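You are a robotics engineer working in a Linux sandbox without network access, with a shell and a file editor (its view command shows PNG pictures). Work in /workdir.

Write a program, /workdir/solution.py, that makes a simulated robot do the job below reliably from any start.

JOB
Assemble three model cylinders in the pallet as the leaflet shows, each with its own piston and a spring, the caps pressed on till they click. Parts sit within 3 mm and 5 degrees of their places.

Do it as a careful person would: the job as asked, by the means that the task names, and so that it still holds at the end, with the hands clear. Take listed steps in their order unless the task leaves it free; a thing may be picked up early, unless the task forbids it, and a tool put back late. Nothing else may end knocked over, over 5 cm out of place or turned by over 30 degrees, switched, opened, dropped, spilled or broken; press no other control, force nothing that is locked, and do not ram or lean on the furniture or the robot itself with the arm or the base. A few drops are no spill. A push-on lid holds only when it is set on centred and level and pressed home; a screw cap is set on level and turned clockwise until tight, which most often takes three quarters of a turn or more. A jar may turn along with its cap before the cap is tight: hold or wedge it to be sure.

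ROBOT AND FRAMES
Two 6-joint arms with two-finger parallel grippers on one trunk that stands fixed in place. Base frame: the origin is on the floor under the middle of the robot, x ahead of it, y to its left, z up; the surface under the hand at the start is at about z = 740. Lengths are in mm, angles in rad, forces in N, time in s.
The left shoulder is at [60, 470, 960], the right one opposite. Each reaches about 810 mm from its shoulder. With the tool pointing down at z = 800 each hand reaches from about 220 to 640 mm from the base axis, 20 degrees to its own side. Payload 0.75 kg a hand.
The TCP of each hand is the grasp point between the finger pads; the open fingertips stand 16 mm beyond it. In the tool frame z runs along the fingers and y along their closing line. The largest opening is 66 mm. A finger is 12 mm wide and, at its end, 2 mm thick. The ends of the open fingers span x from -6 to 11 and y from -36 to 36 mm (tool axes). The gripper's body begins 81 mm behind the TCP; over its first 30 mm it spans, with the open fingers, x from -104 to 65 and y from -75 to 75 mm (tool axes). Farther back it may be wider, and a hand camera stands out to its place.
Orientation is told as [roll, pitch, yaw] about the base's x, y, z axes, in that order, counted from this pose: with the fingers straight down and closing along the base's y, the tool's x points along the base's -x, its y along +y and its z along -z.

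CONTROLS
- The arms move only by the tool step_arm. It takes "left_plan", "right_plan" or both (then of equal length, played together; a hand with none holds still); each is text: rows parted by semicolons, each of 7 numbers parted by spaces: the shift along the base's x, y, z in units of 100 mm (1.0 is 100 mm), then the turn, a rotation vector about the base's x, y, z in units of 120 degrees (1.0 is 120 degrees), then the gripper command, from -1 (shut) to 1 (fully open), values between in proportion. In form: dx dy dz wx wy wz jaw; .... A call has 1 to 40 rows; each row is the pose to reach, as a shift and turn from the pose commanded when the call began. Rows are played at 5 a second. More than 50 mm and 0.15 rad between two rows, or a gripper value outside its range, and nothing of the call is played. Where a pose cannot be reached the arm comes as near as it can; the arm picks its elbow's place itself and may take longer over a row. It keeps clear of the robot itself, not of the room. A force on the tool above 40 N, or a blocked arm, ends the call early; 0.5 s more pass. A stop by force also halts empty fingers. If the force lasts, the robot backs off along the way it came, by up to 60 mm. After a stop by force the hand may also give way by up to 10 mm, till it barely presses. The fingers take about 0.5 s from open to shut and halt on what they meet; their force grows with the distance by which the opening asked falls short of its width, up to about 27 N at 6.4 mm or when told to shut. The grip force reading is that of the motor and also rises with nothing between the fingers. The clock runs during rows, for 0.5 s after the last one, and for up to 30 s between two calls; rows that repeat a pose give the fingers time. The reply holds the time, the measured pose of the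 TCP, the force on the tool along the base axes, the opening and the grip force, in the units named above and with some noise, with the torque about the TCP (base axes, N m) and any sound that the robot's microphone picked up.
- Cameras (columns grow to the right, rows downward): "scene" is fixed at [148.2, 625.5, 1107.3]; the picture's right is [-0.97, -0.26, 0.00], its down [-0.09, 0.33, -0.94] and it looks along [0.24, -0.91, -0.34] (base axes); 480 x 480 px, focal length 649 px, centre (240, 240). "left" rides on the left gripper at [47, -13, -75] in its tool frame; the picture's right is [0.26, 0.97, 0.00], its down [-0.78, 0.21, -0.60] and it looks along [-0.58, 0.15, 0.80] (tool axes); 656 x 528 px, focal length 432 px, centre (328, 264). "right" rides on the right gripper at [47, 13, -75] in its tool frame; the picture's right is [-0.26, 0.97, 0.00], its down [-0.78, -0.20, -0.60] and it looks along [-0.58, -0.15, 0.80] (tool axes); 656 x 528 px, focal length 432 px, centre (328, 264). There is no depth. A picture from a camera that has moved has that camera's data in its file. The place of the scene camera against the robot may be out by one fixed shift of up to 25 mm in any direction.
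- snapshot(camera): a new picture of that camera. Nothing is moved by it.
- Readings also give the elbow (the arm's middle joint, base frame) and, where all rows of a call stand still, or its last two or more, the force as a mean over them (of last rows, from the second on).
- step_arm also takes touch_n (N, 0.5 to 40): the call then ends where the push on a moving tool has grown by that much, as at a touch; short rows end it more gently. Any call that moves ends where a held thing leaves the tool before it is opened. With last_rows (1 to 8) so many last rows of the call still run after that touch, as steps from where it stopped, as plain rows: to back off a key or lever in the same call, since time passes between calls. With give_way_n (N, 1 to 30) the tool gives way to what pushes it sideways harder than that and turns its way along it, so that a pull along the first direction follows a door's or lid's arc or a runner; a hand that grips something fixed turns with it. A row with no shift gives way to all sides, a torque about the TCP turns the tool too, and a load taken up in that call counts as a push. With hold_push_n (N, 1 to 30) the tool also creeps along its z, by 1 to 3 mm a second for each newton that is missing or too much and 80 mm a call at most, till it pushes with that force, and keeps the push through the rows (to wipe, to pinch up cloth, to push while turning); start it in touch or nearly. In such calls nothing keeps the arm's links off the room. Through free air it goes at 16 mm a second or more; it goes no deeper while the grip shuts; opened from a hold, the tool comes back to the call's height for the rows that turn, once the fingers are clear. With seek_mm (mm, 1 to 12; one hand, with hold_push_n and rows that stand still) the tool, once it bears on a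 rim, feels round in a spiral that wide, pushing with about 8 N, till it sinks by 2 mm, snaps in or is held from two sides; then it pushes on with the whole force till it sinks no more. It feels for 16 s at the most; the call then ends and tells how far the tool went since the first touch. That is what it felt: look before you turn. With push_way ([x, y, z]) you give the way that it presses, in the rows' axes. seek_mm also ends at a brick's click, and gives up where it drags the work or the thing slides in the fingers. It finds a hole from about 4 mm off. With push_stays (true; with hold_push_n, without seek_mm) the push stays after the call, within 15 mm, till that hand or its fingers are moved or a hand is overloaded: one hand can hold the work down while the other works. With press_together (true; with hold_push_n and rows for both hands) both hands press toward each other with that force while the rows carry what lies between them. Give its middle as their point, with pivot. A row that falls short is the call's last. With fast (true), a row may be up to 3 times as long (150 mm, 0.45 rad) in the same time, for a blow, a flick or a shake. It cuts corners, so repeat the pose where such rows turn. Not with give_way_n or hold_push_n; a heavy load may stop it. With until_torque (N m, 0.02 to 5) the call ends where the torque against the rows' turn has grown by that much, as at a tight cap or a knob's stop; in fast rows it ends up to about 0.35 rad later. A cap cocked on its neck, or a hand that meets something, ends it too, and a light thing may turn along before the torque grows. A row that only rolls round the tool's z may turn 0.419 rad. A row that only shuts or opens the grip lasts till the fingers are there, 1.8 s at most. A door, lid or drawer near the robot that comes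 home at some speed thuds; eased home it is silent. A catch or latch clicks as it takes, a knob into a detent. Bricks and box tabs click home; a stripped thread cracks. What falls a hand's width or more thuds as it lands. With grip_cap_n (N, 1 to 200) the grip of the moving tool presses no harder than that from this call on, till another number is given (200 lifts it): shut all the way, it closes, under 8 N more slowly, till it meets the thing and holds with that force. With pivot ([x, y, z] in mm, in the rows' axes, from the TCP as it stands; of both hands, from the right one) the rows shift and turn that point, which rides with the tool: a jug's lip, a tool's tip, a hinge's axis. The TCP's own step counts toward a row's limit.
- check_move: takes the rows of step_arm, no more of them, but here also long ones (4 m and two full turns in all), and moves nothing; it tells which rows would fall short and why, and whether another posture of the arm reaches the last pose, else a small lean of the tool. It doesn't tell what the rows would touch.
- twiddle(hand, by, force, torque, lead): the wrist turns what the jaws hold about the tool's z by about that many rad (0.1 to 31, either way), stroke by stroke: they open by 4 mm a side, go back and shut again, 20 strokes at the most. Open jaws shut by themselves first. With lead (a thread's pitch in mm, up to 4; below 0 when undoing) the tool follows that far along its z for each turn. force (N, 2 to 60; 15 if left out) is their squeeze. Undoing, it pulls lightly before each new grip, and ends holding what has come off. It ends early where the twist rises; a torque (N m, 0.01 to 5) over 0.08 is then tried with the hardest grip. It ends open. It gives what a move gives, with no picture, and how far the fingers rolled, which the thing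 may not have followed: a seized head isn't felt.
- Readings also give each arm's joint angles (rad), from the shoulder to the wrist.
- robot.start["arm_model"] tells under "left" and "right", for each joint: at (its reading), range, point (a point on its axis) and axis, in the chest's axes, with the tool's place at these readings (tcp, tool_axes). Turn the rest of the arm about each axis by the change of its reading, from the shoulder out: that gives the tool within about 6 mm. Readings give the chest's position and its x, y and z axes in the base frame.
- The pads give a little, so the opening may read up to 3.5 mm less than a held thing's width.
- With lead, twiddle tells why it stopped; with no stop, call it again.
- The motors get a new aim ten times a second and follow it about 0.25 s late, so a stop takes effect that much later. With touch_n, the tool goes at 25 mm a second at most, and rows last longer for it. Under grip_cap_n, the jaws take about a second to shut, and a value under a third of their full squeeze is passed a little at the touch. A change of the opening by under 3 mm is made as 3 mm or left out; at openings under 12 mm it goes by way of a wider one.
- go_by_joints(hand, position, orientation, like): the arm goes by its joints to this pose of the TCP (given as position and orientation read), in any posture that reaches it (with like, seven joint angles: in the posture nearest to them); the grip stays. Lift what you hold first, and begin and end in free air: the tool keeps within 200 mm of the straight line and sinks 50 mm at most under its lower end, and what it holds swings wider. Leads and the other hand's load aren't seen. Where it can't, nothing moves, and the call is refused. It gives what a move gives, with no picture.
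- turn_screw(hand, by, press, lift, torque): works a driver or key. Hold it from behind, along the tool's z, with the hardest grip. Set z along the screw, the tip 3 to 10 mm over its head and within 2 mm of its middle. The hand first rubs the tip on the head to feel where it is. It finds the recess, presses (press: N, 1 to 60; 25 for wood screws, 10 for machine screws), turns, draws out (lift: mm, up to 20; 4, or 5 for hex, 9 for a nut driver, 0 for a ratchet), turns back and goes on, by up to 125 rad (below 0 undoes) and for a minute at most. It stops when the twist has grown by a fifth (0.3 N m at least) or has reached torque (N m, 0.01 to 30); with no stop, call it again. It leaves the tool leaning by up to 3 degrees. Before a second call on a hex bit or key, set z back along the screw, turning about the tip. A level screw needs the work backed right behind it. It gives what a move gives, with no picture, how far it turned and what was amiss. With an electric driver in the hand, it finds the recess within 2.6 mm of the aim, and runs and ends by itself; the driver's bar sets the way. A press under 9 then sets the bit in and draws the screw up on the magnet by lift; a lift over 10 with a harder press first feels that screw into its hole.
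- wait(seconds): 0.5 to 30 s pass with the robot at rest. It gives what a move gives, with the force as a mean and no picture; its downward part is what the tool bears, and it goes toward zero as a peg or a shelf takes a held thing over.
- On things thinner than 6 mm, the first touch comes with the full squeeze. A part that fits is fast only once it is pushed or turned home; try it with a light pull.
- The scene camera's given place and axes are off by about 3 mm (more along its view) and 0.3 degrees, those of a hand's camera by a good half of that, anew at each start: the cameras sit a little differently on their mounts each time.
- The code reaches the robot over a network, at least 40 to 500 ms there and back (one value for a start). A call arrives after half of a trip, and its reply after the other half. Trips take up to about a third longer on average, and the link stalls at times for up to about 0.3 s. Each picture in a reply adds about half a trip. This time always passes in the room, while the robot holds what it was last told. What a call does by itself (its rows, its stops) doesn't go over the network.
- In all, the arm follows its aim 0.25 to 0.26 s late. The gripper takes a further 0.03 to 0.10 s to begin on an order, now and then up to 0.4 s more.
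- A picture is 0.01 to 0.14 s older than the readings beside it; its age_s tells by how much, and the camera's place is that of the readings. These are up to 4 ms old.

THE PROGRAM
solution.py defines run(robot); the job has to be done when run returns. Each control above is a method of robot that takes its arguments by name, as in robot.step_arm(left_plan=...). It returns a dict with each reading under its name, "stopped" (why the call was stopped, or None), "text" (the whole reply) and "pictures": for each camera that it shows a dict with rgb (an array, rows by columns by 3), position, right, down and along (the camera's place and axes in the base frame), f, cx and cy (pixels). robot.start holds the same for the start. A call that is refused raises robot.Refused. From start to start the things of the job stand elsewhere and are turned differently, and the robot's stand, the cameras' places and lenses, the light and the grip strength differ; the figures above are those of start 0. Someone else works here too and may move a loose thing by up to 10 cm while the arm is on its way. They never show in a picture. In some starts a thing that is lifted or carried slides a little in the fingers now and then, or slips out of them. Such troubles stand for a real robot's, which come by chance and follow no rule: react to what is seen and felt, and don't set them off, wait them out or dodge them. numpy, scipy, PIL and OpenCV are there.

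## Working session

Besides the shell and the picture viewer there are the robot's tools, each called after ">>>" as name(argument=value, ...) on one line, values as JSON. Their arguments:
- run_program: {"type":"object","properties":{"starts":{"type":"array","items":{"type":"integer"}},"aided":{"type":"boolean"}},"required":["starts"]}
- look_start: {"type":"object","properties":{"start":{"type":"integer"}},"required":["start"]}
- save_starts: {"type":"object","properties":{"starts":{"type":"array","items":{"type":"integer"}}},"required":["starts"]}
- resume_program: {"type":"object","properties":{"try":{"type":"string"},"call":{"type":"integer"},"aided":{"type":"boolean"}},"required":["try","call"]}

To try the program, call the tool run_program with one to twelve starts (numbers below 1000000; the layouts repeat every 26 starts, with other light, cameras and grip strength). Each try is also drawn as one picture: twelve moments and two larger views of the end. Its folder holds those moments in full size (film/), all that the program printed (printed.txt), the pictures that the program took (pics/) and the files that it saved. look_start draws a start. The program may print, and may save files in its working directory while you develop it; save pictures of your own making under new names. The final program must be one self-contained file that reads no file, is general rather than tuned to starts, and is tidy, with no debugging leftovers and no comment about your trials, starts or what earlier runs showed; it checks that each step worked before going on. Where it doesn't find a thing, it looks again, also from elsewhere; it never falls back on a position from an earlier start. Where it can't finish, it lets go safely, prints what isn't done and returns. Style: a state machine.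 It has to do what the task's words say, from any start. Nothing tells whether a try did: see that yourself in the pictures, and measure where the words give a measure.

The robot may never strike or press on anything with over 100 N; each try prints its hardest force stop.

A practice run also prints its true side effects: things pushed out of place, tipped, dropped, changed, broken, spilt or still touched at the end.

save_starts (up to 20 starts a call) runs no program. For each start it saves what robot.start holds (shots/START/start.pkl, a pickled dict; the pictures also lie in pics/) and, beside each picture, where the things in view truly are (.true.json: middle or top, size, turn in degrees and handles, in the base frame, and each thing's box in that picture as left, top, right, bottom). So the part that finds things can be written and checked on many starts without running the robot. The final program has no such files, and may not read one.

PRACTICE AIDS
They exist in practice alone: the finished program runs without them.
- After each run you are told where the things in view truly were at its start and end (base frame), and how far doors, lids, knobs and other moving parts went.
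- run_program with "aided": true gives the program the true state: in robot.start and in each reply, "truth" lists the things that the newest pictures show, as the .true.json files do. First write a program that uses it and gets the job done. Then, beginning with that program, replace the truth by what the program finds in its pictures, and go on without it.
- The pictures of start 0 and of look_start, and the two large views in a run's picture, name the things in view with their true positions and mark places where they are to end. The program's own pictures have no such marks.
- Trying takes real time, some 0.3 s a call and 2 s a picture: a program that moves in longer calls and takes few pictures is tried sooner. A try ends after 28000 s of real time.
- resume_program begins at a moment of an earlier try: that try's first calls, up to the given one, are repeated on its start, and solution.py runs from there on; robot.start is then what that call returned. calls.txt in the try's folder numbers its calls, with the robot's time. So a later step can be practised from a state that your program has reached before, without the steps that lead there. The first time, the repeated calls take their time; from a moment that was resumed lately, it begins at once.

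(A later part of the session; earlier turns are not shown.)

```bash
cd /workdir && cat src/d_bench.py
```

```text
# ---------------------------------------------------------------- finding and following things

CREEP = np.array([0.2, 0.2, 0.15, 0.015, 0.015, 0.0])    # of a held part, from look to look
ASKEW = np.array([2.0, 2.0, 2.0, 0.08, 0.08, 0.0])       # doubt about a part that was upset
STANDING = np.array([30, 30, 0.1, 0.001, 0.001, 0.0])
LYING = np.array([10, 10, 0.5, 0.02, 0.02, 0.2])
LEANING = np.array([10, 10, 3.0, 0.2, 0.2, 0.2])
UNTURNED = np.zeros((1, 3))
COLOURS = ("red", "black", "silver")
HAND = np.array([[x, y, z] for x in np.linspace(-104, 65, 9) for y in np.linspace(-75, 75, 7) for z in (-81, -111)]
                + [[x, y, -200] for x in (-45, 45) for y in (-45, 45)])


def finger_points(opening):
    """Corners of the fingers' sections, in the tool frame."""
    return np.array([[x, sign * (opening / 2 + out), 15.9 - back]
                     for back in (0, 4, 8, 13, 20, 30, 42) for sign in (1, -1)
                     for x in (-2.5 - 0.36 * back, 3.5, 9.5 + 0.2 * back)
                     for out in (0.1 * back, 2.5 + 0.42 * back)])


class Bench(World):
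    """The things of the job, and the ways to find them in a picture."""

    def __init__(self):
        super().__init__()
        self.trays = {colour: self.add(colour + " tray", Tray(colour)) for colour in ("blue", "green")}
        self.pallet = self.add("pallet", Pallet())
        self.bodies, self.pistons, self.springs, self.caps = [], [], [], []
        for colour in COLOURS:
            narrow = colour == "black"
            self.bodies.append(self.add(colour + " body", body(colour, 8.2 if narrow else 10.2)))
            self.pistons.append(self.add("piston of the %s cylinder" % colour,
                                         piston("silver", 7.9) if narrow else piston("black", 9.9)))
            self.springs.append(self.add("spring of the %s cylinder" % colour, Spring()))
            self.caps.append(self.add("cap of the %s cylinder" % colour, cap()))
        self.stock = {"blue": self.bodies + self.pistons, "green": self.caps + self.springs}
        self.fixtures = [*self.trays.values(), self.pallet]
        self.pockets, self.centre = {}, None
        self.views = []     # the last pictures and their cameras' poses, the newest first

    def others(self, thing):
        return [other for other in self.known() if other is not thing]

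    def ground(self, points):
        """The height of the table, tray or pallet at these places."""
        heights = [thing.shape.top(carry_back(thing.pose(), points))
                   for thing in self.fixtures if thing.local is not None]
        return TABLE + np.max([np.zeros(len(points)), *heights], axis=0)

    def vacant(self, points, thing, margin):
        """Which of these places lie at least margin from the other parts."""
        free = np.ones(len(points), bool)
        for other in self.others(thing):
            if isinstance(other.shape, Round) and not other.held():
                apart = np.linalg.norm(points[:, :2] - other.place()[:2], axis=1)
                free &= apart > other.shape.radius + margin
        return free

    def surroundings(self, points):
        """The distance from the robot's stand, and from where the leaflet and other things may be."""
        x, y, z = (points - self.centre).T
        return min(np.maximum(points[:, 0] - 195, z - 125).min(),
                   np.maximum(65 + 0.57 * z - 0.82 * x, np.abs(y) - 250).min(),
                   np.max([z - 90, 385 - np.abs(y), -x], axis=0).min())

    def clearance(self, points, skipped, spare=0.0):
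        """The points' least distance from all things but some."""
        return min(((thing.shape.distance(carry_back(thing.pose(), points)) - spare).min()
                    for thing in self.known() if thing not in skipped), default=np.inf)

    def room(self, tool, opening, skipped):
        """The hand's least distance from the table and from all things but some."""
        fingers, hand = carry(tool, finger_points(opening)), carry(tool, HAND)
        low = hand[hand[:, 2] < TABLE + 65]
        points, spare = np.r_[fingers, low], np.r_[np.zeros(len(fingers)), np.full(len(low), 7)]
        return min(fingers[:, 2].min() - TABLE + 4, hand[:, 2].min() - TABLE - 7,
                   self.surroundings(hand), self.clearance(points, skipped, spare))

    def free_spots(self, part):
        """Places on the table and in the trays where the part can be stood."""
        spots = self.centre + grid(400, 10)
        x, y = (spots - self.centre).T[:2]
        spots = spots[(spots[:, 0] > 280) & (x > -200) & (x < np.where(np.abs(y) < 345, 40, -45))]
        spots[:, 2] = self.ground(spots)
        spots = spots[self.vacant(spots, part, part.shape.radius + 25)]
        for fixture in self.fixtures:
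            spots = spots[fixture.shape.distance(carry_back(fixture.pose(), spots - 20 * UP)) > 31]
        return spots

    def refine(self, picture, camera, thing, pose, reach):
        """The best level shift of a pose, up to reach, and its score."""
        pixel, others = np.linalg.norm(pose[:3, 3] - camera[:3, 3]) / picture.f, self.others(thing)
        if reach > 12 * pixel:
            shifts, reach = grid(reach, 2.5 * pixel), 4.5 * pixel
            pose = self.match(picture, camera, thing.shape, pose, shifts, UNTURNED, 2.5, others)[0]
        return self.match(picture, camera, thing.shape, pose, grid(reach, pixel), UNTURNED, 1.0, others)

    def score(self, picture, arm, thing):
        """How well a thing fits the arm's newest picture about where it is taken to be."""
        return self.refine(picture, arm.camera(), thing, thing.pose(), 0.6)[1]

    def candidates(self, picture, camera, thing, centre, reach, stances, floor=None):
        """Rough poses of a thing round a centre, and their scores, the likeliest first."""
        shape, found = thing.shape, []
        small = isinstance(shape, Round)
        tile, turns = 40 if small else 120, np.outer(shape.yaws, UP)
        for middle in np.r_[centre[:2], floor or TABLE] + grid(reach + tile / 2, tile):
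            if self.in_view(picture, camera, shape, frame(middle)) < 0.25:
                continue
            step = (2.5 if small else 4.0) * np.linalg.norm(middle - camera[:3, 3]) / picture.f
            spots = middle + grid(tile / 2 + step, step)
            if small and floor is None:
                spots[:, 2] = self.ground(spots)
                pixels = picture.project(camera, spots + shape.middle)[0]
                spots = spots[self.vacant(spots, thing, 2.0)
                              & picture.outlined(pixels, shape.colour, 6 * shape.radius / step)]
            for stance in stances if len(spots) else ():
                found.append(self.match(picture, camera, shape, stance, spots, turns, 2.5 if small else 3.5))
        return sorted(found, key=itemgetter(1), reverse=True)

    def find_part(self, picture, arm, part, centre, reach):
        """Looks for a part that stands upright."""
        camera = arm.camera()
        found = [self.match(picture, camera, part.shape, pose, grid(2.5, 0.5), UNTURNED, 1.0)
                 for pose, _ in self.candidates(picture, camera, part, centre, reach, part.shape.stances)[:4]]
        pose, score = max(found, key=itemgetter(1), default=(None, 0))
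        if score > PLAIN:
            self.put(part, pose, STANDING)
            self.fit(picture, arm, {part: pose})

    def lay(self, picture, arm, part, pose, floor):
        """Fits a part that lies on the ground, or about on some floor, from a rough pose.

        Returns how far the fit is to be trusted.
        """
        shape, camera = part.shape, arm.camera()
        rests = abs(slant(pose) - shape.rests).min() < 0.1
        spread = LEANING if floor or not rests else STANDING if slant(pose) < 0.1 else LYING
        for span in (7.0, 4.0):
            if floor is None:
                middle = carry(pose, [shape.middle])
                over = pose[2, 3] + shape.lowest(pose[2, 2]) - self.ground(middle)[0]
                if spread is STANDING:
                    over = min((over - stance[2, 3] for stance in shape.stances), key=abs)
                sight = middle[0] - camera[:3, 3]
                pose = shifted(pose, -over * sight / sight[2])
            self.put(part, pose, spread)
            agreed = self.fit(picture, arm, {part: pose}, span).get(part, 0)
            pose = part.pose()
        propped = self.clearance(part.middle()[None], [part]) < np.hypot(shape.radius, shape.height / 2) + 2
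        return np.sqrt(agreed) * (1.15 if spread is STANDING else 1.0 if rests else 0.85 if propped else 0.6)

    def evidence(self, views, part):
        """How well the part's pose fits in some views, and on how long an outline that rests."""
        scores, lengths = [], []
        for picture, camera in views:
            curve = self.outline(picture, camera, part.shape, part.pose(), self.others(part), 3.0)
            pixels, normal, _ = picture.normals(camera, *placed(part.pose(), curve))
            free = picture.pick(picture.free, pixels)
            if not scores or free.sum() > 0.6 * len(free) > 0:
                scores.append(self.refine(picture, camera, part, part.pose(), 3.0 if scores else 0.1)[1])
                lengths.append(picture.weights(pixels, normal, curve[:, 6])[:, 0] @ free + 0.2)
        return np.average(scores, weights=lengths), lengths[0]

    def sifted(self, picture, camera, part, on_top):
        """The picture without the other things or, if the part may be on top of one, their edges."""
        sifted = Sifted(picture)
        for other in self.others(part):
            shape, pose = other.shape, other.pose()
            if self.in_view(picture, camera, shape, pose) == 0:
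                continue
            for corners in shape.walls:
                sifted.rule_out(picture.project(camera, carry(pose, corners))[0])
            for corners in () if on_top else shape.hulls:
                sifted.cover(picture.project(camera, carry(pose, corners))[0])
            curve = self.outline(picture, camera, shape, pose, (), 4.0)
            for pixel, (x, y), _ in zip(*picture.normals(camera, *placed(pose, curve))) if on_top else ():
                sifted.rule_out(pixel + np.outer((-2, 2), (-y, x)))
        return sifted

    def find_fallen(self, arm, part, centre, reach, floor):
        """Looks for a part that may lie in any way, but not where it was often sought in vain.

        What the newest picture suggests has to agree with the ones before it.
        """
        views = [(self.sifted(picture, camera, part, bool(floor)), camera) for picture, camera in self.views]
        (picture, camera), before, tried = views[0], self.remember(), []
        most, best = 0.0, before
        for pose, _ in self.candidates(picture, camera, part, centre, reach, part.shape.tumbles, floor)[:250]:
            middle = carry(pose, part.shape.middle)
            near = [other for other in tried if np.linalg.norm(other[:3, 3] - pose[:3, 3]) < 25]
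            if (len(tried) < 24 and len(near) < 14 and self.surroundings(middle[None]) > -35
                    and sum(level_distance(middle, place) < 10 for place in part.refuted) < 4
                    and all(np.linalg.norm((other - pose)[:3, 2:] * [20, 1]) > 5 for other in near)):
                tried.append(pose)
                trust = self.lay(picture, arm, part, pose, floor)
                score, length = self.evidence(views, part)
                if trust * score > NOVEL and (trust * score - 0.13) * length > most:
                    most, best = (trust * score - 0.13) * length, self.remember()
                self.restore(before)
        self.restore(best)
        return best is not before

    def glimpse(self, picture, arm, thing, centre, reach):
        """The rough pose of a tray or the pallet, or None."""
        found = self.candidates(picture, arm.camera(), thing, centre, reach, thing.shape.stances)
        return found[0][0] if found and found[0][1] > 0.12 else None

    def find_fixture(self, picture, arm, thing, centre, reach):
        """Looks for a tray or the pallet, and keeps it only if its outline then fits."""
        pose, before = self.glimpse(picture, arm, thing, centre, reach), self.remember()
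        if pose is not None and self.in_view(picture, arm.camera(), thing.shape, pose) > 0.55:
            self.put(thing, shifted(pose, (TABLE - pose[2, 3]) * UP), RESTING)
            if self.fit(picture, arm, {thing: pose}, 12.0).get(thing, 0) > 0.6:
                return True
        self.restore(before)
        return False

    def follow(self, picture, arm, thing):
        """The thing's rough pose in the picture, or None. It may have been nudged a little."""
        camera, least = arm.camera(), SEEN
        if thing in self.fixtures:
            least *= min(0.6, 1.2 * self.in_view(picture, camera, thing.shape, thing.pose()))
        doubt = min(2.5 * self.doubt(thing, arm)[:2].max() + 0.5, 20)
        pose, score = self.refine(picture, camera, thing, thing.pose(), doubt)
        if thing.holder is None and score < 0.6:
            nudge, better = self.refine(picture, camera, thing, thing.pose(), doubt + 6)
            if better > max(1.3 * score, least + 0.1):
                self.loosen(thing, RESTING * np.linalg.norm(nudge[:3, 3] - thing.place()) / 30)
                return nudge
        return pose if score > least else None

    def track(self, picture, arm, things):
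        """Fits things to a picture. Returns for each how much of its outline then agrees."""
        guesses = {thing: self.follow(picture, arm, thing) for thing in things}
        agreed = self.fit(picture, arm, {thing: pose for thing, pose in guesses.items() if pose is not None}, 5.0)
        return {thing: agreed.get(thing, 0.0) for thing in things}

    def relocate(self, picture, arm, things):
        """Doubts what was learnt of the arm, and moves it to where these things fit best together."""
        camera, total = arm.camera(), 0
        shifts = np.vstack([grid(16, 1.3) + UP * z for z in range(-15, 16, 3)])
        for thing in things:
            curve = self.outline(picture, camera, thing.shape, thing.pose(), self.others(thing), 12.0)
            if len(curve) > 5:
                curve = posed(thing.pose(), curve)
                total = total + picture.showing(thing.shape).scores(camera, curve, PLAIN_PATCH, shifts, 2.5)
            if thing.holder is None:
                self.loosen(thing, RESTING * [0.03, 0.03, 0, 0, 0, 0.05])
        self.cov[arm.slot, arm.slot] += (0.35 * ERRORS) ** 2
        matrix = arm.sensitivity(len(self.cov))[:, arm.slot]
        link = (matrix * ERRORS ** 2).T
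        twist = np.r_[-shifts[np.argmax(total)] * np.any(total), 0, 0, 0]
        arm.correct(link @ np.linalg.solve(matrix @ link, twist))

    def prominence(self, picture, camera, thing):
        """How large a thing looks, by the share of it that other things don't hide."""
        shown, whole = (len(self.outline(picture, camera, thing.shape, thing.pose(), others, 14.0))
                        for others in (self.others(thing), ()))
        return shown / max(whole, 1) * min(thing.shape.reach, 50) / np.linalg.norm(thing.place() - camera[:3, 3])

    def agreement(self, agreed, sizes):
        return np.average([agreed[thing] for thing in sizes], weights=list(sizes.values()))

    def look(self, arm):
        """Takes a picture and fits the known things to it. Returns it and the things seen."""
        picture, camera = arm.snapshot(), arm.camera()
        for thing in self.known():
            self.loosen(thing, CREEP if thing.held() else RESTING / 300)
        shown = {thing: self.in_view(picture, camera, thing.shape, thing.pose()) for thing in self.known()
                 if thing.holder is arm or not thing.held()}
        things = [thing for thing in shown if shown[thing] > (0.15 if thing in self.fixtures else 0.25)]
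        sizes = {thing: shown[thing] * self.prominence(picture, camera, thing) for thing in things if not thing.held()}
        before = self.remember()
        agreed = self.track(picture, arm, things)
        if sum(sizes.values()) > 0.12 and self.agreement(agreed, sizes) < 0.55:
            first = self.remember()
            self.restore(before)
            self.relocate(picture, arm, sizes)
            again = self.track(picture, arm, things)
            if self.agreement(again, sizes) > max(self.agreement(agreed, sizes) + 0.12, 0.5):
                agreed = again
            else:
                self.restore(first)
        self.views = [(picture, arm.camera()), *self.views[:2]]
        return picture, {thing for thing in agreed if agreed[thing] > 0.35}

    def reconsider(self, picture, arm, part, shifts, turns):
        """Moves a part to a clearly better fit among some shifts and turns. Returns its score.

        The new fit must not owe its edges to other things.
        """
        camera, before = arm.camera(), self.remember()
        pictures = picture, self.sifted(picture, camera, part, True)
        present, present_own = (self.score(each, arm, part) for each in pictures)
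        rough = self.match(picture, camera, part.shape, part.pose(), shifts, turns, 2.5, self.others(part))[0]
        self.put(part, rough, ASKEW, part.holder)
        self.fit(picture, arm, {part: rough}, 7.0)
        score, own = (self.score(each, arm, part) for each in pictures)
        if min(score, 0.85) > max(1.2 * present, FOUND) and own > max(present_own, NOVEL):
            return score
        self.restore(before)
        return present

    def take_stock(self, picture, arm, seen, centre, reach, parts):
        """Looks anew for the fixtures and the loose parts that are not where they were."""
        def missed(thing, share):
            return (thing.local is not None and thing not in seen
                    and self.in_view(picture, arm.camera(), thing.shape, thing.pose()) > share)
        for fixture in self.fixtures:
            if missed(fixture, 0.5):
                self.find_fixture(picture, arm, fixture, fixture.place(), 110)
        for part in parts:
            if missed(part, 0.9):
                part.forget()
        for part in parts:
            if part.local is None:
                self.find_part(picture, arm, part, centre, reach)

    def read_marks(self, picture, arm):
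        """Tells the pockets apart by the colours of the marks before them."""
        shape, colours = self.pallet.shape, []
        for y in shape.pockets:
            patch = np.array([[shape.mark_x + a, y + b, shape.base] for a in (-1.5, 0, 1.5) for b in range(-10, 11, 2)])
            pixels = picture.project(arm.camera(), carry(self.pallet.pose(), patch))[0]
            free = picture.pick(picture.free, pixels) > 0
            if free.mean() < 0.4:
                return
            colours.append(np.median(picture.pick(picture.rgb, pixels[free]), axis=0))
        colours = np.array(colours)
        redness = colours[:, 0] / (colours[:, 1:].mean(1) + 4)
        red = int(redness.argmax())
        black, silver = sorted({0, 1, 2} - {red}, key=lambda index: colours[index].sum())
        if redness[red] > 1.15 * redness[silver] and colours[silver].sum() > 1.15 * colours[black].sum():
            self.pockets = dict(zip(COLOURS, np.array(shape.pockets)[[red, black, silver]]))
```

```bash
cd /workdir && sed -n 1,400p src/e_job.py
```

```text
# ---------------------------------------------------------------- the job

CARRY = 803.0                           # whatever hangs lowest on a hand travels at this height
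LANE = np.array([-80.0, 0.0, 46.0])     # parts are carried this low along the pallet's front
# Leans of the fingers against a part's axis: those with which it can be fitted, and all others.
LEANS = list(np.radians([10, 5, 15, 20, 0, 24, 28]))
STEEP = sorted(np.radians([*range(-175, 0, 5), *range(35, 181, 5)]), key=lambda lean: abs(lean - 0.33))
SWINGS = np.radians(np.arange(-90, 91, 15))
HELD = np.array([0.8, 0.8, 0.4, 0.015, 0.015, 0.0])      # doubt about a part just gripped
SEATED = np.array([0.3, 0.3, 0.3, 0.005, 0.005, 0.0])    # about one in its pocket or bore
PERCHED = np.array([0.8, 0.8, 1.5, 0.03, 0.03, 0.0])     # about a cap
AIMS = np.array([[0, 0, 0], [0, 0, 0], [-1, 0, 0], [1, 0, 0], [0, 1, 0], [0, -1, 0]])
PATIENCE, MOST_SETBACKS = 8, 31         # setbacks with one part: between surveys, and in all

# For each kind: how far below its top the fingertips grip, the width there, from what slant
# (degrees) and height it rocks back upright, and the score from which it is plainly seen in its
# place; then the height of its foot over its host's: at the mouth, once it has entered, when let
# go, and at home.
Handling = namedtuple("Handling", "bite width rocks drop plain mouth entered release home")
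HANDLING = {"body": Handling(12.0, 40.0, 46, 20, 0.5, 24.0, 22.0, 13.5, 15.0),
            "piston": Handling(7.0, 8.0, 38, 20, 0.25, 21.0, 18.8, 14.5, 2.0),
            "spring": Handling(6.0, 15.8, 21, 16, 0.68, 21.0, 18.8, 13.5, 5.0),
            "cap": Handling(3.5, 40.0, 72, 60, 0.6, 25.0, 24.8, 24.8, 21.0)}
CAP_ON_SPRING = 24.0


class Unfinished(Exception):
    """The present step cannot be done."""


def handling(part):
    return HANDLING[part.shape.kind]


def pointing(point, target, heading, lean):
    """The tool's pose that has a point of the tool at target."""
    axes = tool_axes(heading, lean)
    return frame(target - axes @ point, axes)


def placing(held, foot, heading):
    """The tool's pose that stands a part, held so in the tool frame, upright at foot."""
    axes = tool_axes(heading, 0)
    axis = axes @ held[:3, 2]
    axes = turn(unit(np.cross(axis, UP)) * np.arccos(np.clip(axis[2], -1, 1))) @ axes
    return frame(foot - axes @ held[:3, 3], axes)


def lean_in(held):
    """The fingers' lean against the axis of a part that is held so."""
    return np.arctan2(-held[0, 2], -held[2, 2])


class Job:
    """The state machine: each state is a method that returns the next one."""

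    def __init__(self, robot):
        self.bench = bench = Bench()
        self.arms = {side: Arm(side, robot, bench) for side in SIDES}
        self.hosts = {part: bench.pallet for part in bench.bodies}
        for parts in (bench.pistons, bench.springs, bench.caps):
            self.hosts.update(zip(parts, bench.bodies))
        self.done, self.failed = [], {}
        self.part = self.lean = self.spin = self.heading = self.opening = None
        self.takers = None      # if the part is to be put down: the arms that must then reach it
        self.taken_at = None    # the tool's pose when it gripped the part
        self.search = []        # where a missing part is yet to be sought
        self.floor = None       # the height that it is taken to lie at, if not on the ground
        self.inserted = False   # whether it was led into its place, rather than lost over it
        self.muddled = True     # whether all has to be surveyed before the next grip
        self.nudged = False     # whether the last try at it was a push instead of a grip
        self.arm = self.arms["left"]
        self.setbacks = self.misses = self.presses = self.clicks = 0

    def run(self):
        state = self.survey
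        while state is not None:
            try:
                state = state()
            except Interrupted:
                self.setbacks += 1
                state = self.recover if self.setbacks < 2 * MOST_SETBACKS else self.finish
            except Unfinished as reason:
                self.failed.setdefault(self.part, str(reason))
                state = self.give_up

    def setback(self, reason, count=1):
        """Counts a failed try at the part. Several call for a new survey; too many end the tries."""
        self.muddled |= self.setbacks % PATIENCE + count >= PATIENCE
        self.setbacks += count
        if self.setbacks > MOST_SETBACKS and self.part not in self.failed:
            raise Unfinished(reason)

    # ------------------------------------------------------------ moves

    def make_way(self, arm):
        for other in self.arms.values():
            if other is not arm:
                self.park(other)

    def fly(self, arm, pose):
        """Takes the hand over everything on the table to a pose."""
        self.make_way(arm)
        self.go_over(arm, pose)

    def park(self, arm):
        pose = frame([350, 0.92 * arm.shoulder[1], 930], tool_axes(0, 0))
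        if np.linalg.norm(arm.goal[:3, 3] - pose[:3, 3]) > 40:
            self.go_over(arm, pose)

    def cleared(self, arm, pose, height):
        """The pose, raised if need be so that all on the hand is at least at this height."""
        hanging = np.vstack([TIP, HAND] + [carry(thing.local, hull) for thing in self.bench.things
                                           if thing.holder is arm for hull in thing.shape.hulls])
        return raised(pose, max(0, height - carry(pose, hanging)[:, 2].min()))

    def go_over(self, arm, pose):
        stops = [pose]
        if np.linalg.norm((twist_between(arm.goal, pose) * METRIC)[[0, 1, 3, 4, 5]]) > 15:
            first, last = (self.cleared(arm, end, CARRY) for end in (arm.goal, pose))
            stops = [*([first] if first[2, 3] > arm.goal[2, 3] + 3 else []), *arm.detour(first, last),
                     *([last] if last[2, 3] > pose[2, 3] + 3 else []), pose]
        arm.travel(*stops)

    def go_round(self, arm, pose):
        """Carries the part to a pose over the pallet without passing over the other cylinders."""
        pallet, held = self.bench.pallet, self.part.local
        start, end = (carry_back(pallet.pose(), (tool @ held)[:3, 3]) for tool in (arm.goal, pose))
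        corner = np.clip(start[1], -pallet.shape.half[1], pallet.shape.half[1])
        lane = [self.cleared(arm, placing(held, carry(pallet.pose(), LANE + [0, y, 0]), self.heading), TABLE + LANE[2])
                for y in (corner, end[1])]
        if (np.abs(start[:2]) < pallet.shape.half).all() or not all(arm.reaches(stop, 0.3) for stop in lane):
            self.go_over(arm, pose)
        else:
            first = self.cleared(arm, arm.goal, TABLE + LANE[2])
            arm.travel(first, *arm.detour(first, lane[0]), *lane, pose)

    def inspect(self, arms, point, distance, swing=0.0):
        """Looks between the fingertips at a point this far off, with the first arm that can."""
        for lean, arm in product(np.radians([0, 10, 20, 30, -15, -30]), arms):
            eye = arm.mount[:3, 3]
            heading = arm.bearing(point) + swing * np.sign(arm.shoulder[1])
            pose = pointing(eye + distance * unit(TIP - eye), point, heading, lean)
            if (pose[0, 3] > 265 + 90 * min(lean, 0) and arm.reaches(pose, 0.35)
                    and (distance > 200 or self.bench.room(pose, WIDE, []) > 4)):
                arm.opening = WIDE
                self.fly(arm, pose)
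                return arm, *self.bench.look(arm)
        return None, None, set()

    def let_go(self, opening=None):
        """Opens just enough to clear the part (higher up, if the fingers jam) and draws back."""
        arm, opening = self.arm, opening or handling(self.part).width + 6
        for _ in range(3):
            arm.grip(opening)
            if arm.gap > opening - 1.5:
                break
            arm.grip(opening - 4)
            arm.ease(raised(arm.goal, 3))
        self.bench.views = []
        self.draw_back()

    def draw_back(self):
        arm = self.arm
        arm.travel(raised(arm.goal, 22), stride=10)
        arm.opening = WIDE
        arm.travel(shifted(arm.goal, arm.goal[:3, :3] @ [5, 0, -20]))

    def holds(self):
        return abs(self.arm.gap + 1.3 - handling(self.part).width) < 3.0

    def sees_held(self, picture):
        """Measures anew how the part sits in the fingers, between which it can slide and pivot."""
        axes = self.arm.pose()[:3, :3]
        shifts = grid(10, 0.7)[:, [0, 2, 1]] @ axes.T
        turns = np.outer(np.radians(np.arange(-35, 36, 5)), axes[:, 1])
        return self.bench.reconsider(picture, self.arm, self.part, shifts, turns) > SEEN

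    # ------------------------------------------------------------ plans

    def nearest(self, point):
        return sorted(self.arms.values(), key=lambda arm: np.linalg.norm(arm.shoulder - point))

    def loose_parts(self):
        return [part for part in self.hosts if part not in self.done and part.holder is None]

    def seat(self, height):
        """The point on the axis of the part's place, this high over its host's foot."""
        shape = self.part.shape
        y = self.bench.pockets[shape.colour] if shape.kind == "body" else 0
        return carry(self.hosts[self.part].pose(), [0, y, 0]) + UP * height

    def height(self):
        return (self.part.place() - self.seat(0))[2]

    def easiest(self, arm, poses, opening, skipped, bend, margin=1.0):
        """The key of the pose that is in reach and leaves the hand most room, or None."""
        options = []
        for key, pose in poses.items():
            heading = np.arctan2(-pose[0, 1], pose[1, 1])
            swing = (heading - arm.bearing(pose[:3, 3]) + np.pi) % (2 * np.pi) - np.pi
            if abs(swing) < 1.75 and pose[0, 3] > 220 and slant(pose) > 125:
                room = self.bench.room(pose, opening, skipped) - 12 * abs(pose[2, 1])
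                if room > margin:
                    options.append((abs(swing) + 0.2 * abs(heading) + 3 * abs(pose[2, 1])
                                    + 0.06 * max(0, 6 - room) ** 2, key))
        return next((key for _, key in sorted(options)
                     if arm.reaches(poses[key], bend) and arm.reaches(raised(poses[key], 50), bend)), None)

    def gripping(self, spin, lean):
        """The tool's pose that grips the part, and how far it had to rise to clear the ground.

        Spin and lean count in the part's frame, as if it stood upright.
        """
        part, how = self.part, handling(self.part)
        pad = TIP - [0, 0, 1.0 if abs(lean) < 0.55 else 3.0]
        pose = part.pose() @ pointing(pad, UP * (part.shape.height - how.bite + 1), spin, lean)
        corners = carry(pose, [TIP + [x, y * (how.width / 2 + 8.5), 0] for x in (-3.5, 3.5) for y in (-1, 1)])
        rise = max(0.0, self.bench.ground(part.middle()[None])[0] + 0.7 - corners[:, 2].min())
        return raised(pose, rise), rise

    def pick_spin(self, arm, lean, opening, bend, margin):
        pose = self.part.pose()
        ahead = (unit((pose[:3, 3] - arm.shoulder) * [1, 1, 0]) + 20 * UP * (slant(pose) > 3)) @ pose[:3, :3]
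        grips = {spin: self.gripping(spin, lean)
                 for spin in np.arctan2(ahead[1], ahead[0]) + np.radians(np.arange(0, 360, 15))}
        return self.easiest(arm, {spin: tool for spin, (tool, rise) in grips.items() if rise < 3},
                            opening, [self.part], bend, margin)

    def place_heading(self, arm, held, bend):
        foot = self.seat(handling(self.part).release)
        return self.easiest(arm, {heading: placing(held, foot, heading) for heading in arm.bearing(foot) + SWINGS},
                            handling(self.part).width + 6, [self.part, self.hosts[self.part]], bend)

    def route(self, leans, margin, fitting):
        """An arm, lean and opening with which the part can be picked, and fitted if that is asked."""
        part, pose = self.part, self.part.pose()
        ends = part.shape.ends if slant(pose) > 60 else [frame()]
        for opening, lean, end in product(handling(part).width + np.array([12, 6]), leans, ends):
            part.local = pose @ end
            held = np.linalg.inv(self.gripping(0, lean)[0]) @ part.pose()
            for arm in self.nearest(part.place()):
                if (self.pick_spin(arm, lean, opening, 0.5, margin) is not None
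                        and (not fitting or self.place_heading(arm, held, 0.6) is not None)):
                    return arm, lean, opening
        part.local = pose
        return None

    def lettings(self):
        """Costs and tool poses over the origin from which the held part comes upright.

        Failing that it is laid down, turned another way each time, to be gripped better.
        """
        part, how, upright, flat = self.part, handling(self.part), [], []
        rests, spun = part.shape.rests[1:], frame(axes=turn(UP * 1.4 * (self.setbacks % 3 - 1)))
        for lean in [lean_in(part.local), *np.radians(np.arange(-85, 86, 5))]:
            tool = pointing(carry(part.local, part.shape.middle), np.zeros(3), 0, lean)
            pose = tool @ part.local
            tool = raised(tool, -pose[2, 3] - part.shape.lowest(pose[2, 2]))
            least = max(0, 10 - carry(tool, HAND)[:, 2].min(), 1 - carry(tool, [TIP, TOE])[:, 2].min())
            for fall in least + np.array([0, 14, 32]):
                if slant(pose) < how.rocks and fall < how.drop:
                    upright.append((fall / 15 + 2 * slant(pose) / how.rocks, raised(tool, fall)))
                flat.append((fall + min(abs(slant(pose) - rests) + rests / 4), spun @ raised(tool, fall)))
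        return sorted(upright, key=itemgetter(0))[:12] + sorted(flat, key=itemgetter(0))[:3]

    def setting_down(self):
        """The tool's pose that leaves the held part on a free place, as upright and low as can be."""
        part, arm, bench = self.part, self.arm, self.bench
        spots, chosen = bench.free_spots(part), []
        stretch = np.max([np.linalg.norm(spots - taker.shoulder, axis=1) for taker in self.takers], axis=0)
        for index in np.argsort(stretch):
            if len(chosen) < 14 and all(level_distance(spots[index], spots[other]) > 35 for other in chosen):
                chosen.append(index)
        options = [(cost + stretch[index] / 100 + 0.3 * abs(swing),
                    frame(spots[index], turn(UP * (arm.bearing(spots[index]) + swing))) @ tool)
                   for (cost, tool), index, swing in product(self.lettings(), chosen, SWINGS)]
        for _, pose in sorted(options, key=itemgetter(0)):
            if bench.room(pose, handling(part).width + 6, [part]) > 2 and arm.reaches(pose, 0.45):
                return pose
        return self.taken_at

    # ------------------------------------------------------------ states: finding

    def find_tray(self, arm, tray):
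        """Seeks a tray from high up, then fits it in a picture aimed at it, and returns that."""
        for x, y in ((420, 230), (420, 380), (420, 90), (540, 200), (540, 380), (340, 230)):
            point = np.array([x, y * np.sign(arm.shoulder[1]), TABLE])
            picture = self.inspect([arm], point, 360)[1]
            rough = picture and self.bench.glimpse(picture, arm, tray, point, 200)
            if rough is not None:
                arm.settle(arm.goal)
                point = np.r_[rough[:2, 3], TABLE]
                picture = self.inspect([arm], point, 280)[1]
                if picture and self.bench.find_fixture(picture, arm, tray, point, 110):
                    return picture
        raise Unfinished("the %s is not to be seen" % tray.name)

    def survey(self):
        """Finds the trays and the parts in them, and trusts nothing that was seen before."""
        bench, loose = self.bench, self.loose_parts()
        for thing in [*loose, *bench.fixtures]:
            thing.forget()
        for arm in self.arms.values():
            arm.unlearn()
        for (colour, tray), arm in zip(bench.trays.items(), self.arms.values()):
            stock = [part for part in bench.stock[colour] if part in loose and part is not self.part]
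            picture = self.find_tray(arm, tray)
            bench.take_stock(picture, arm, {tray}, tray.place(), 100, stock)
            for distance, swing in ((240, 0.5), (240, -0.5), (300, 0.9), (300, -0.9)):
                _, picture, seen = self.inspect([arm], tray.place(), distance, swing)
                if picture:
                    bench.take_stock(picture, arm, seen, tray.place(), 100, stock)
                if all(part.local is not None for part in stock):
                    break
        return self.find_pallet

    def find_pallet(self):
        """Finds the pallet, and from its marks which pocket takes which body."""
        bench = self.bench
        middle = np.mean([tray.place() for tray in bench.trays.values()], axis=0)
        for y, distance, swing in ((0, 300, 0.4), (0, 260, -0.2), (0, 340, 0.8), (0, 340, -0.6),
                                   (100, 340, 0), (-100, 340, 0)):
            point = middle + [0, y, 0]
            arm, picture, seen = self.inspect(self.nearest(point), point, distance, swing)
            if picture and (bench.pallet in seen or bench.find_fixture(picture, arm, bench.pallet, point, 110)):
                bench.read_marks(picture, arm)
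                if bench.pockets:
                    bench.centre, self.muddled = bench.pallet.place().copy(), False
                    return self.choose if self.part is None else self.plan
        raise Unfinished("the pallet and its marks are not to be seen")

    def choose(self):
        """Takes up the leaflet's next step: the bodies, then pistons, springs and caps."""
        bench = self.bench
        earlier = [None] * 3
        for parts in (bench.bodies, bench.pistons, bench.springs, bench.caps):
            ready = [part for part, before in zip(parts, earlier)
                     if part not in [*self.done, *self.failed] and before in [None, *self.done]]
            if ready:
                self.part = min(ready, key=lambda part: np.inf if part.local is None
                                else level_distance(part.place(), bench.centre))
                self.setbacks = self.misses = self.presses = 0
                self.search, self.floor, bench.views = [], None, []
                return self.plan
            earlier = parts
        return self.finish

    def miss(self):
        """Plans where to look for a part that is not where it should be: near there first."""
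        bench, part = self.bench, self.part
        self.setback("it is never where it seemed to be")
        part.forget()
        if self.muddled:
            return self.survey
        points = [fixture.place() for fixture in bench.fixtures]
        points += [bench.centre + [x, y, 0] for x in (-130, 20) for y in range(-480, 481, 160)]
        last = points[0] if part.last_place is None else np.r_[part.last_place[:2], TABLE]
        points.sort(key=lambda point: level_distance(point, last))
        mouth = self.seat(handling(part).mouth)
        on_mouth = [(mouth, swing, mouth[2] - 1) for swing in (0.7, 0) if level_distance(last, mouth) < 35]
        elsewhere = self.search or [(point, swing, None) for swing in (0, 0.8) for point in points]
        self.search = [(last, 0, None), *on_mouth, (last, 0.8, None), (last, -0.8, None), *elsewhere]
        return self.hunt

    def hunt(self):
        """Looks for the part at the next place: on the ground, or in or on the mouth that is for it."""
        bench, part = self.bench, self.part
        if not self.search:
            self.setback("it is nowhere to be seen", 2 * PATIENCE)
            return self.miss
        point, swing, self.floor = self.search.pop(0)
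        arm, picture, seen = self.inspect(self.nearest(point), point, 150 if self.floor else 250, swing)
        if picture is None:
            return self.hunt
        if self.floor:
            self.arm = arm
            self.seat_part()
            if bench.score(picture, arm, part) > handling(part).plain:
                return self.verify
            part.forget()
        bench.take_stock(picture, arm, seen, point, 140, [other for other in self.loose_parts() if other is not part])
        return self.examine if bench.find_fallen(arm, part, point, 10 if self.floor else 110, self.floor) else self.hunt

    def examine(self):
        """Looks from close by and from another side at how a part lies that may have fallen."""
        bench, part = self.bench, self.part
        part.forget()
        point = part.last_place
        for distance, swing in ((165, -0.6), (165, 0.9), (210, 0.3)):
            arm, picture, _ = self.inspect(self.nearest(point), point, distance, swing)
            if picture and bench.find_fallen(arm, part, point, 20, self.floor):
                return self.plan
        part.refuted += [point, point]
        return self.hunt if self.search else self.miss

    # ------------------------------------------------------------ states: fetching
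```

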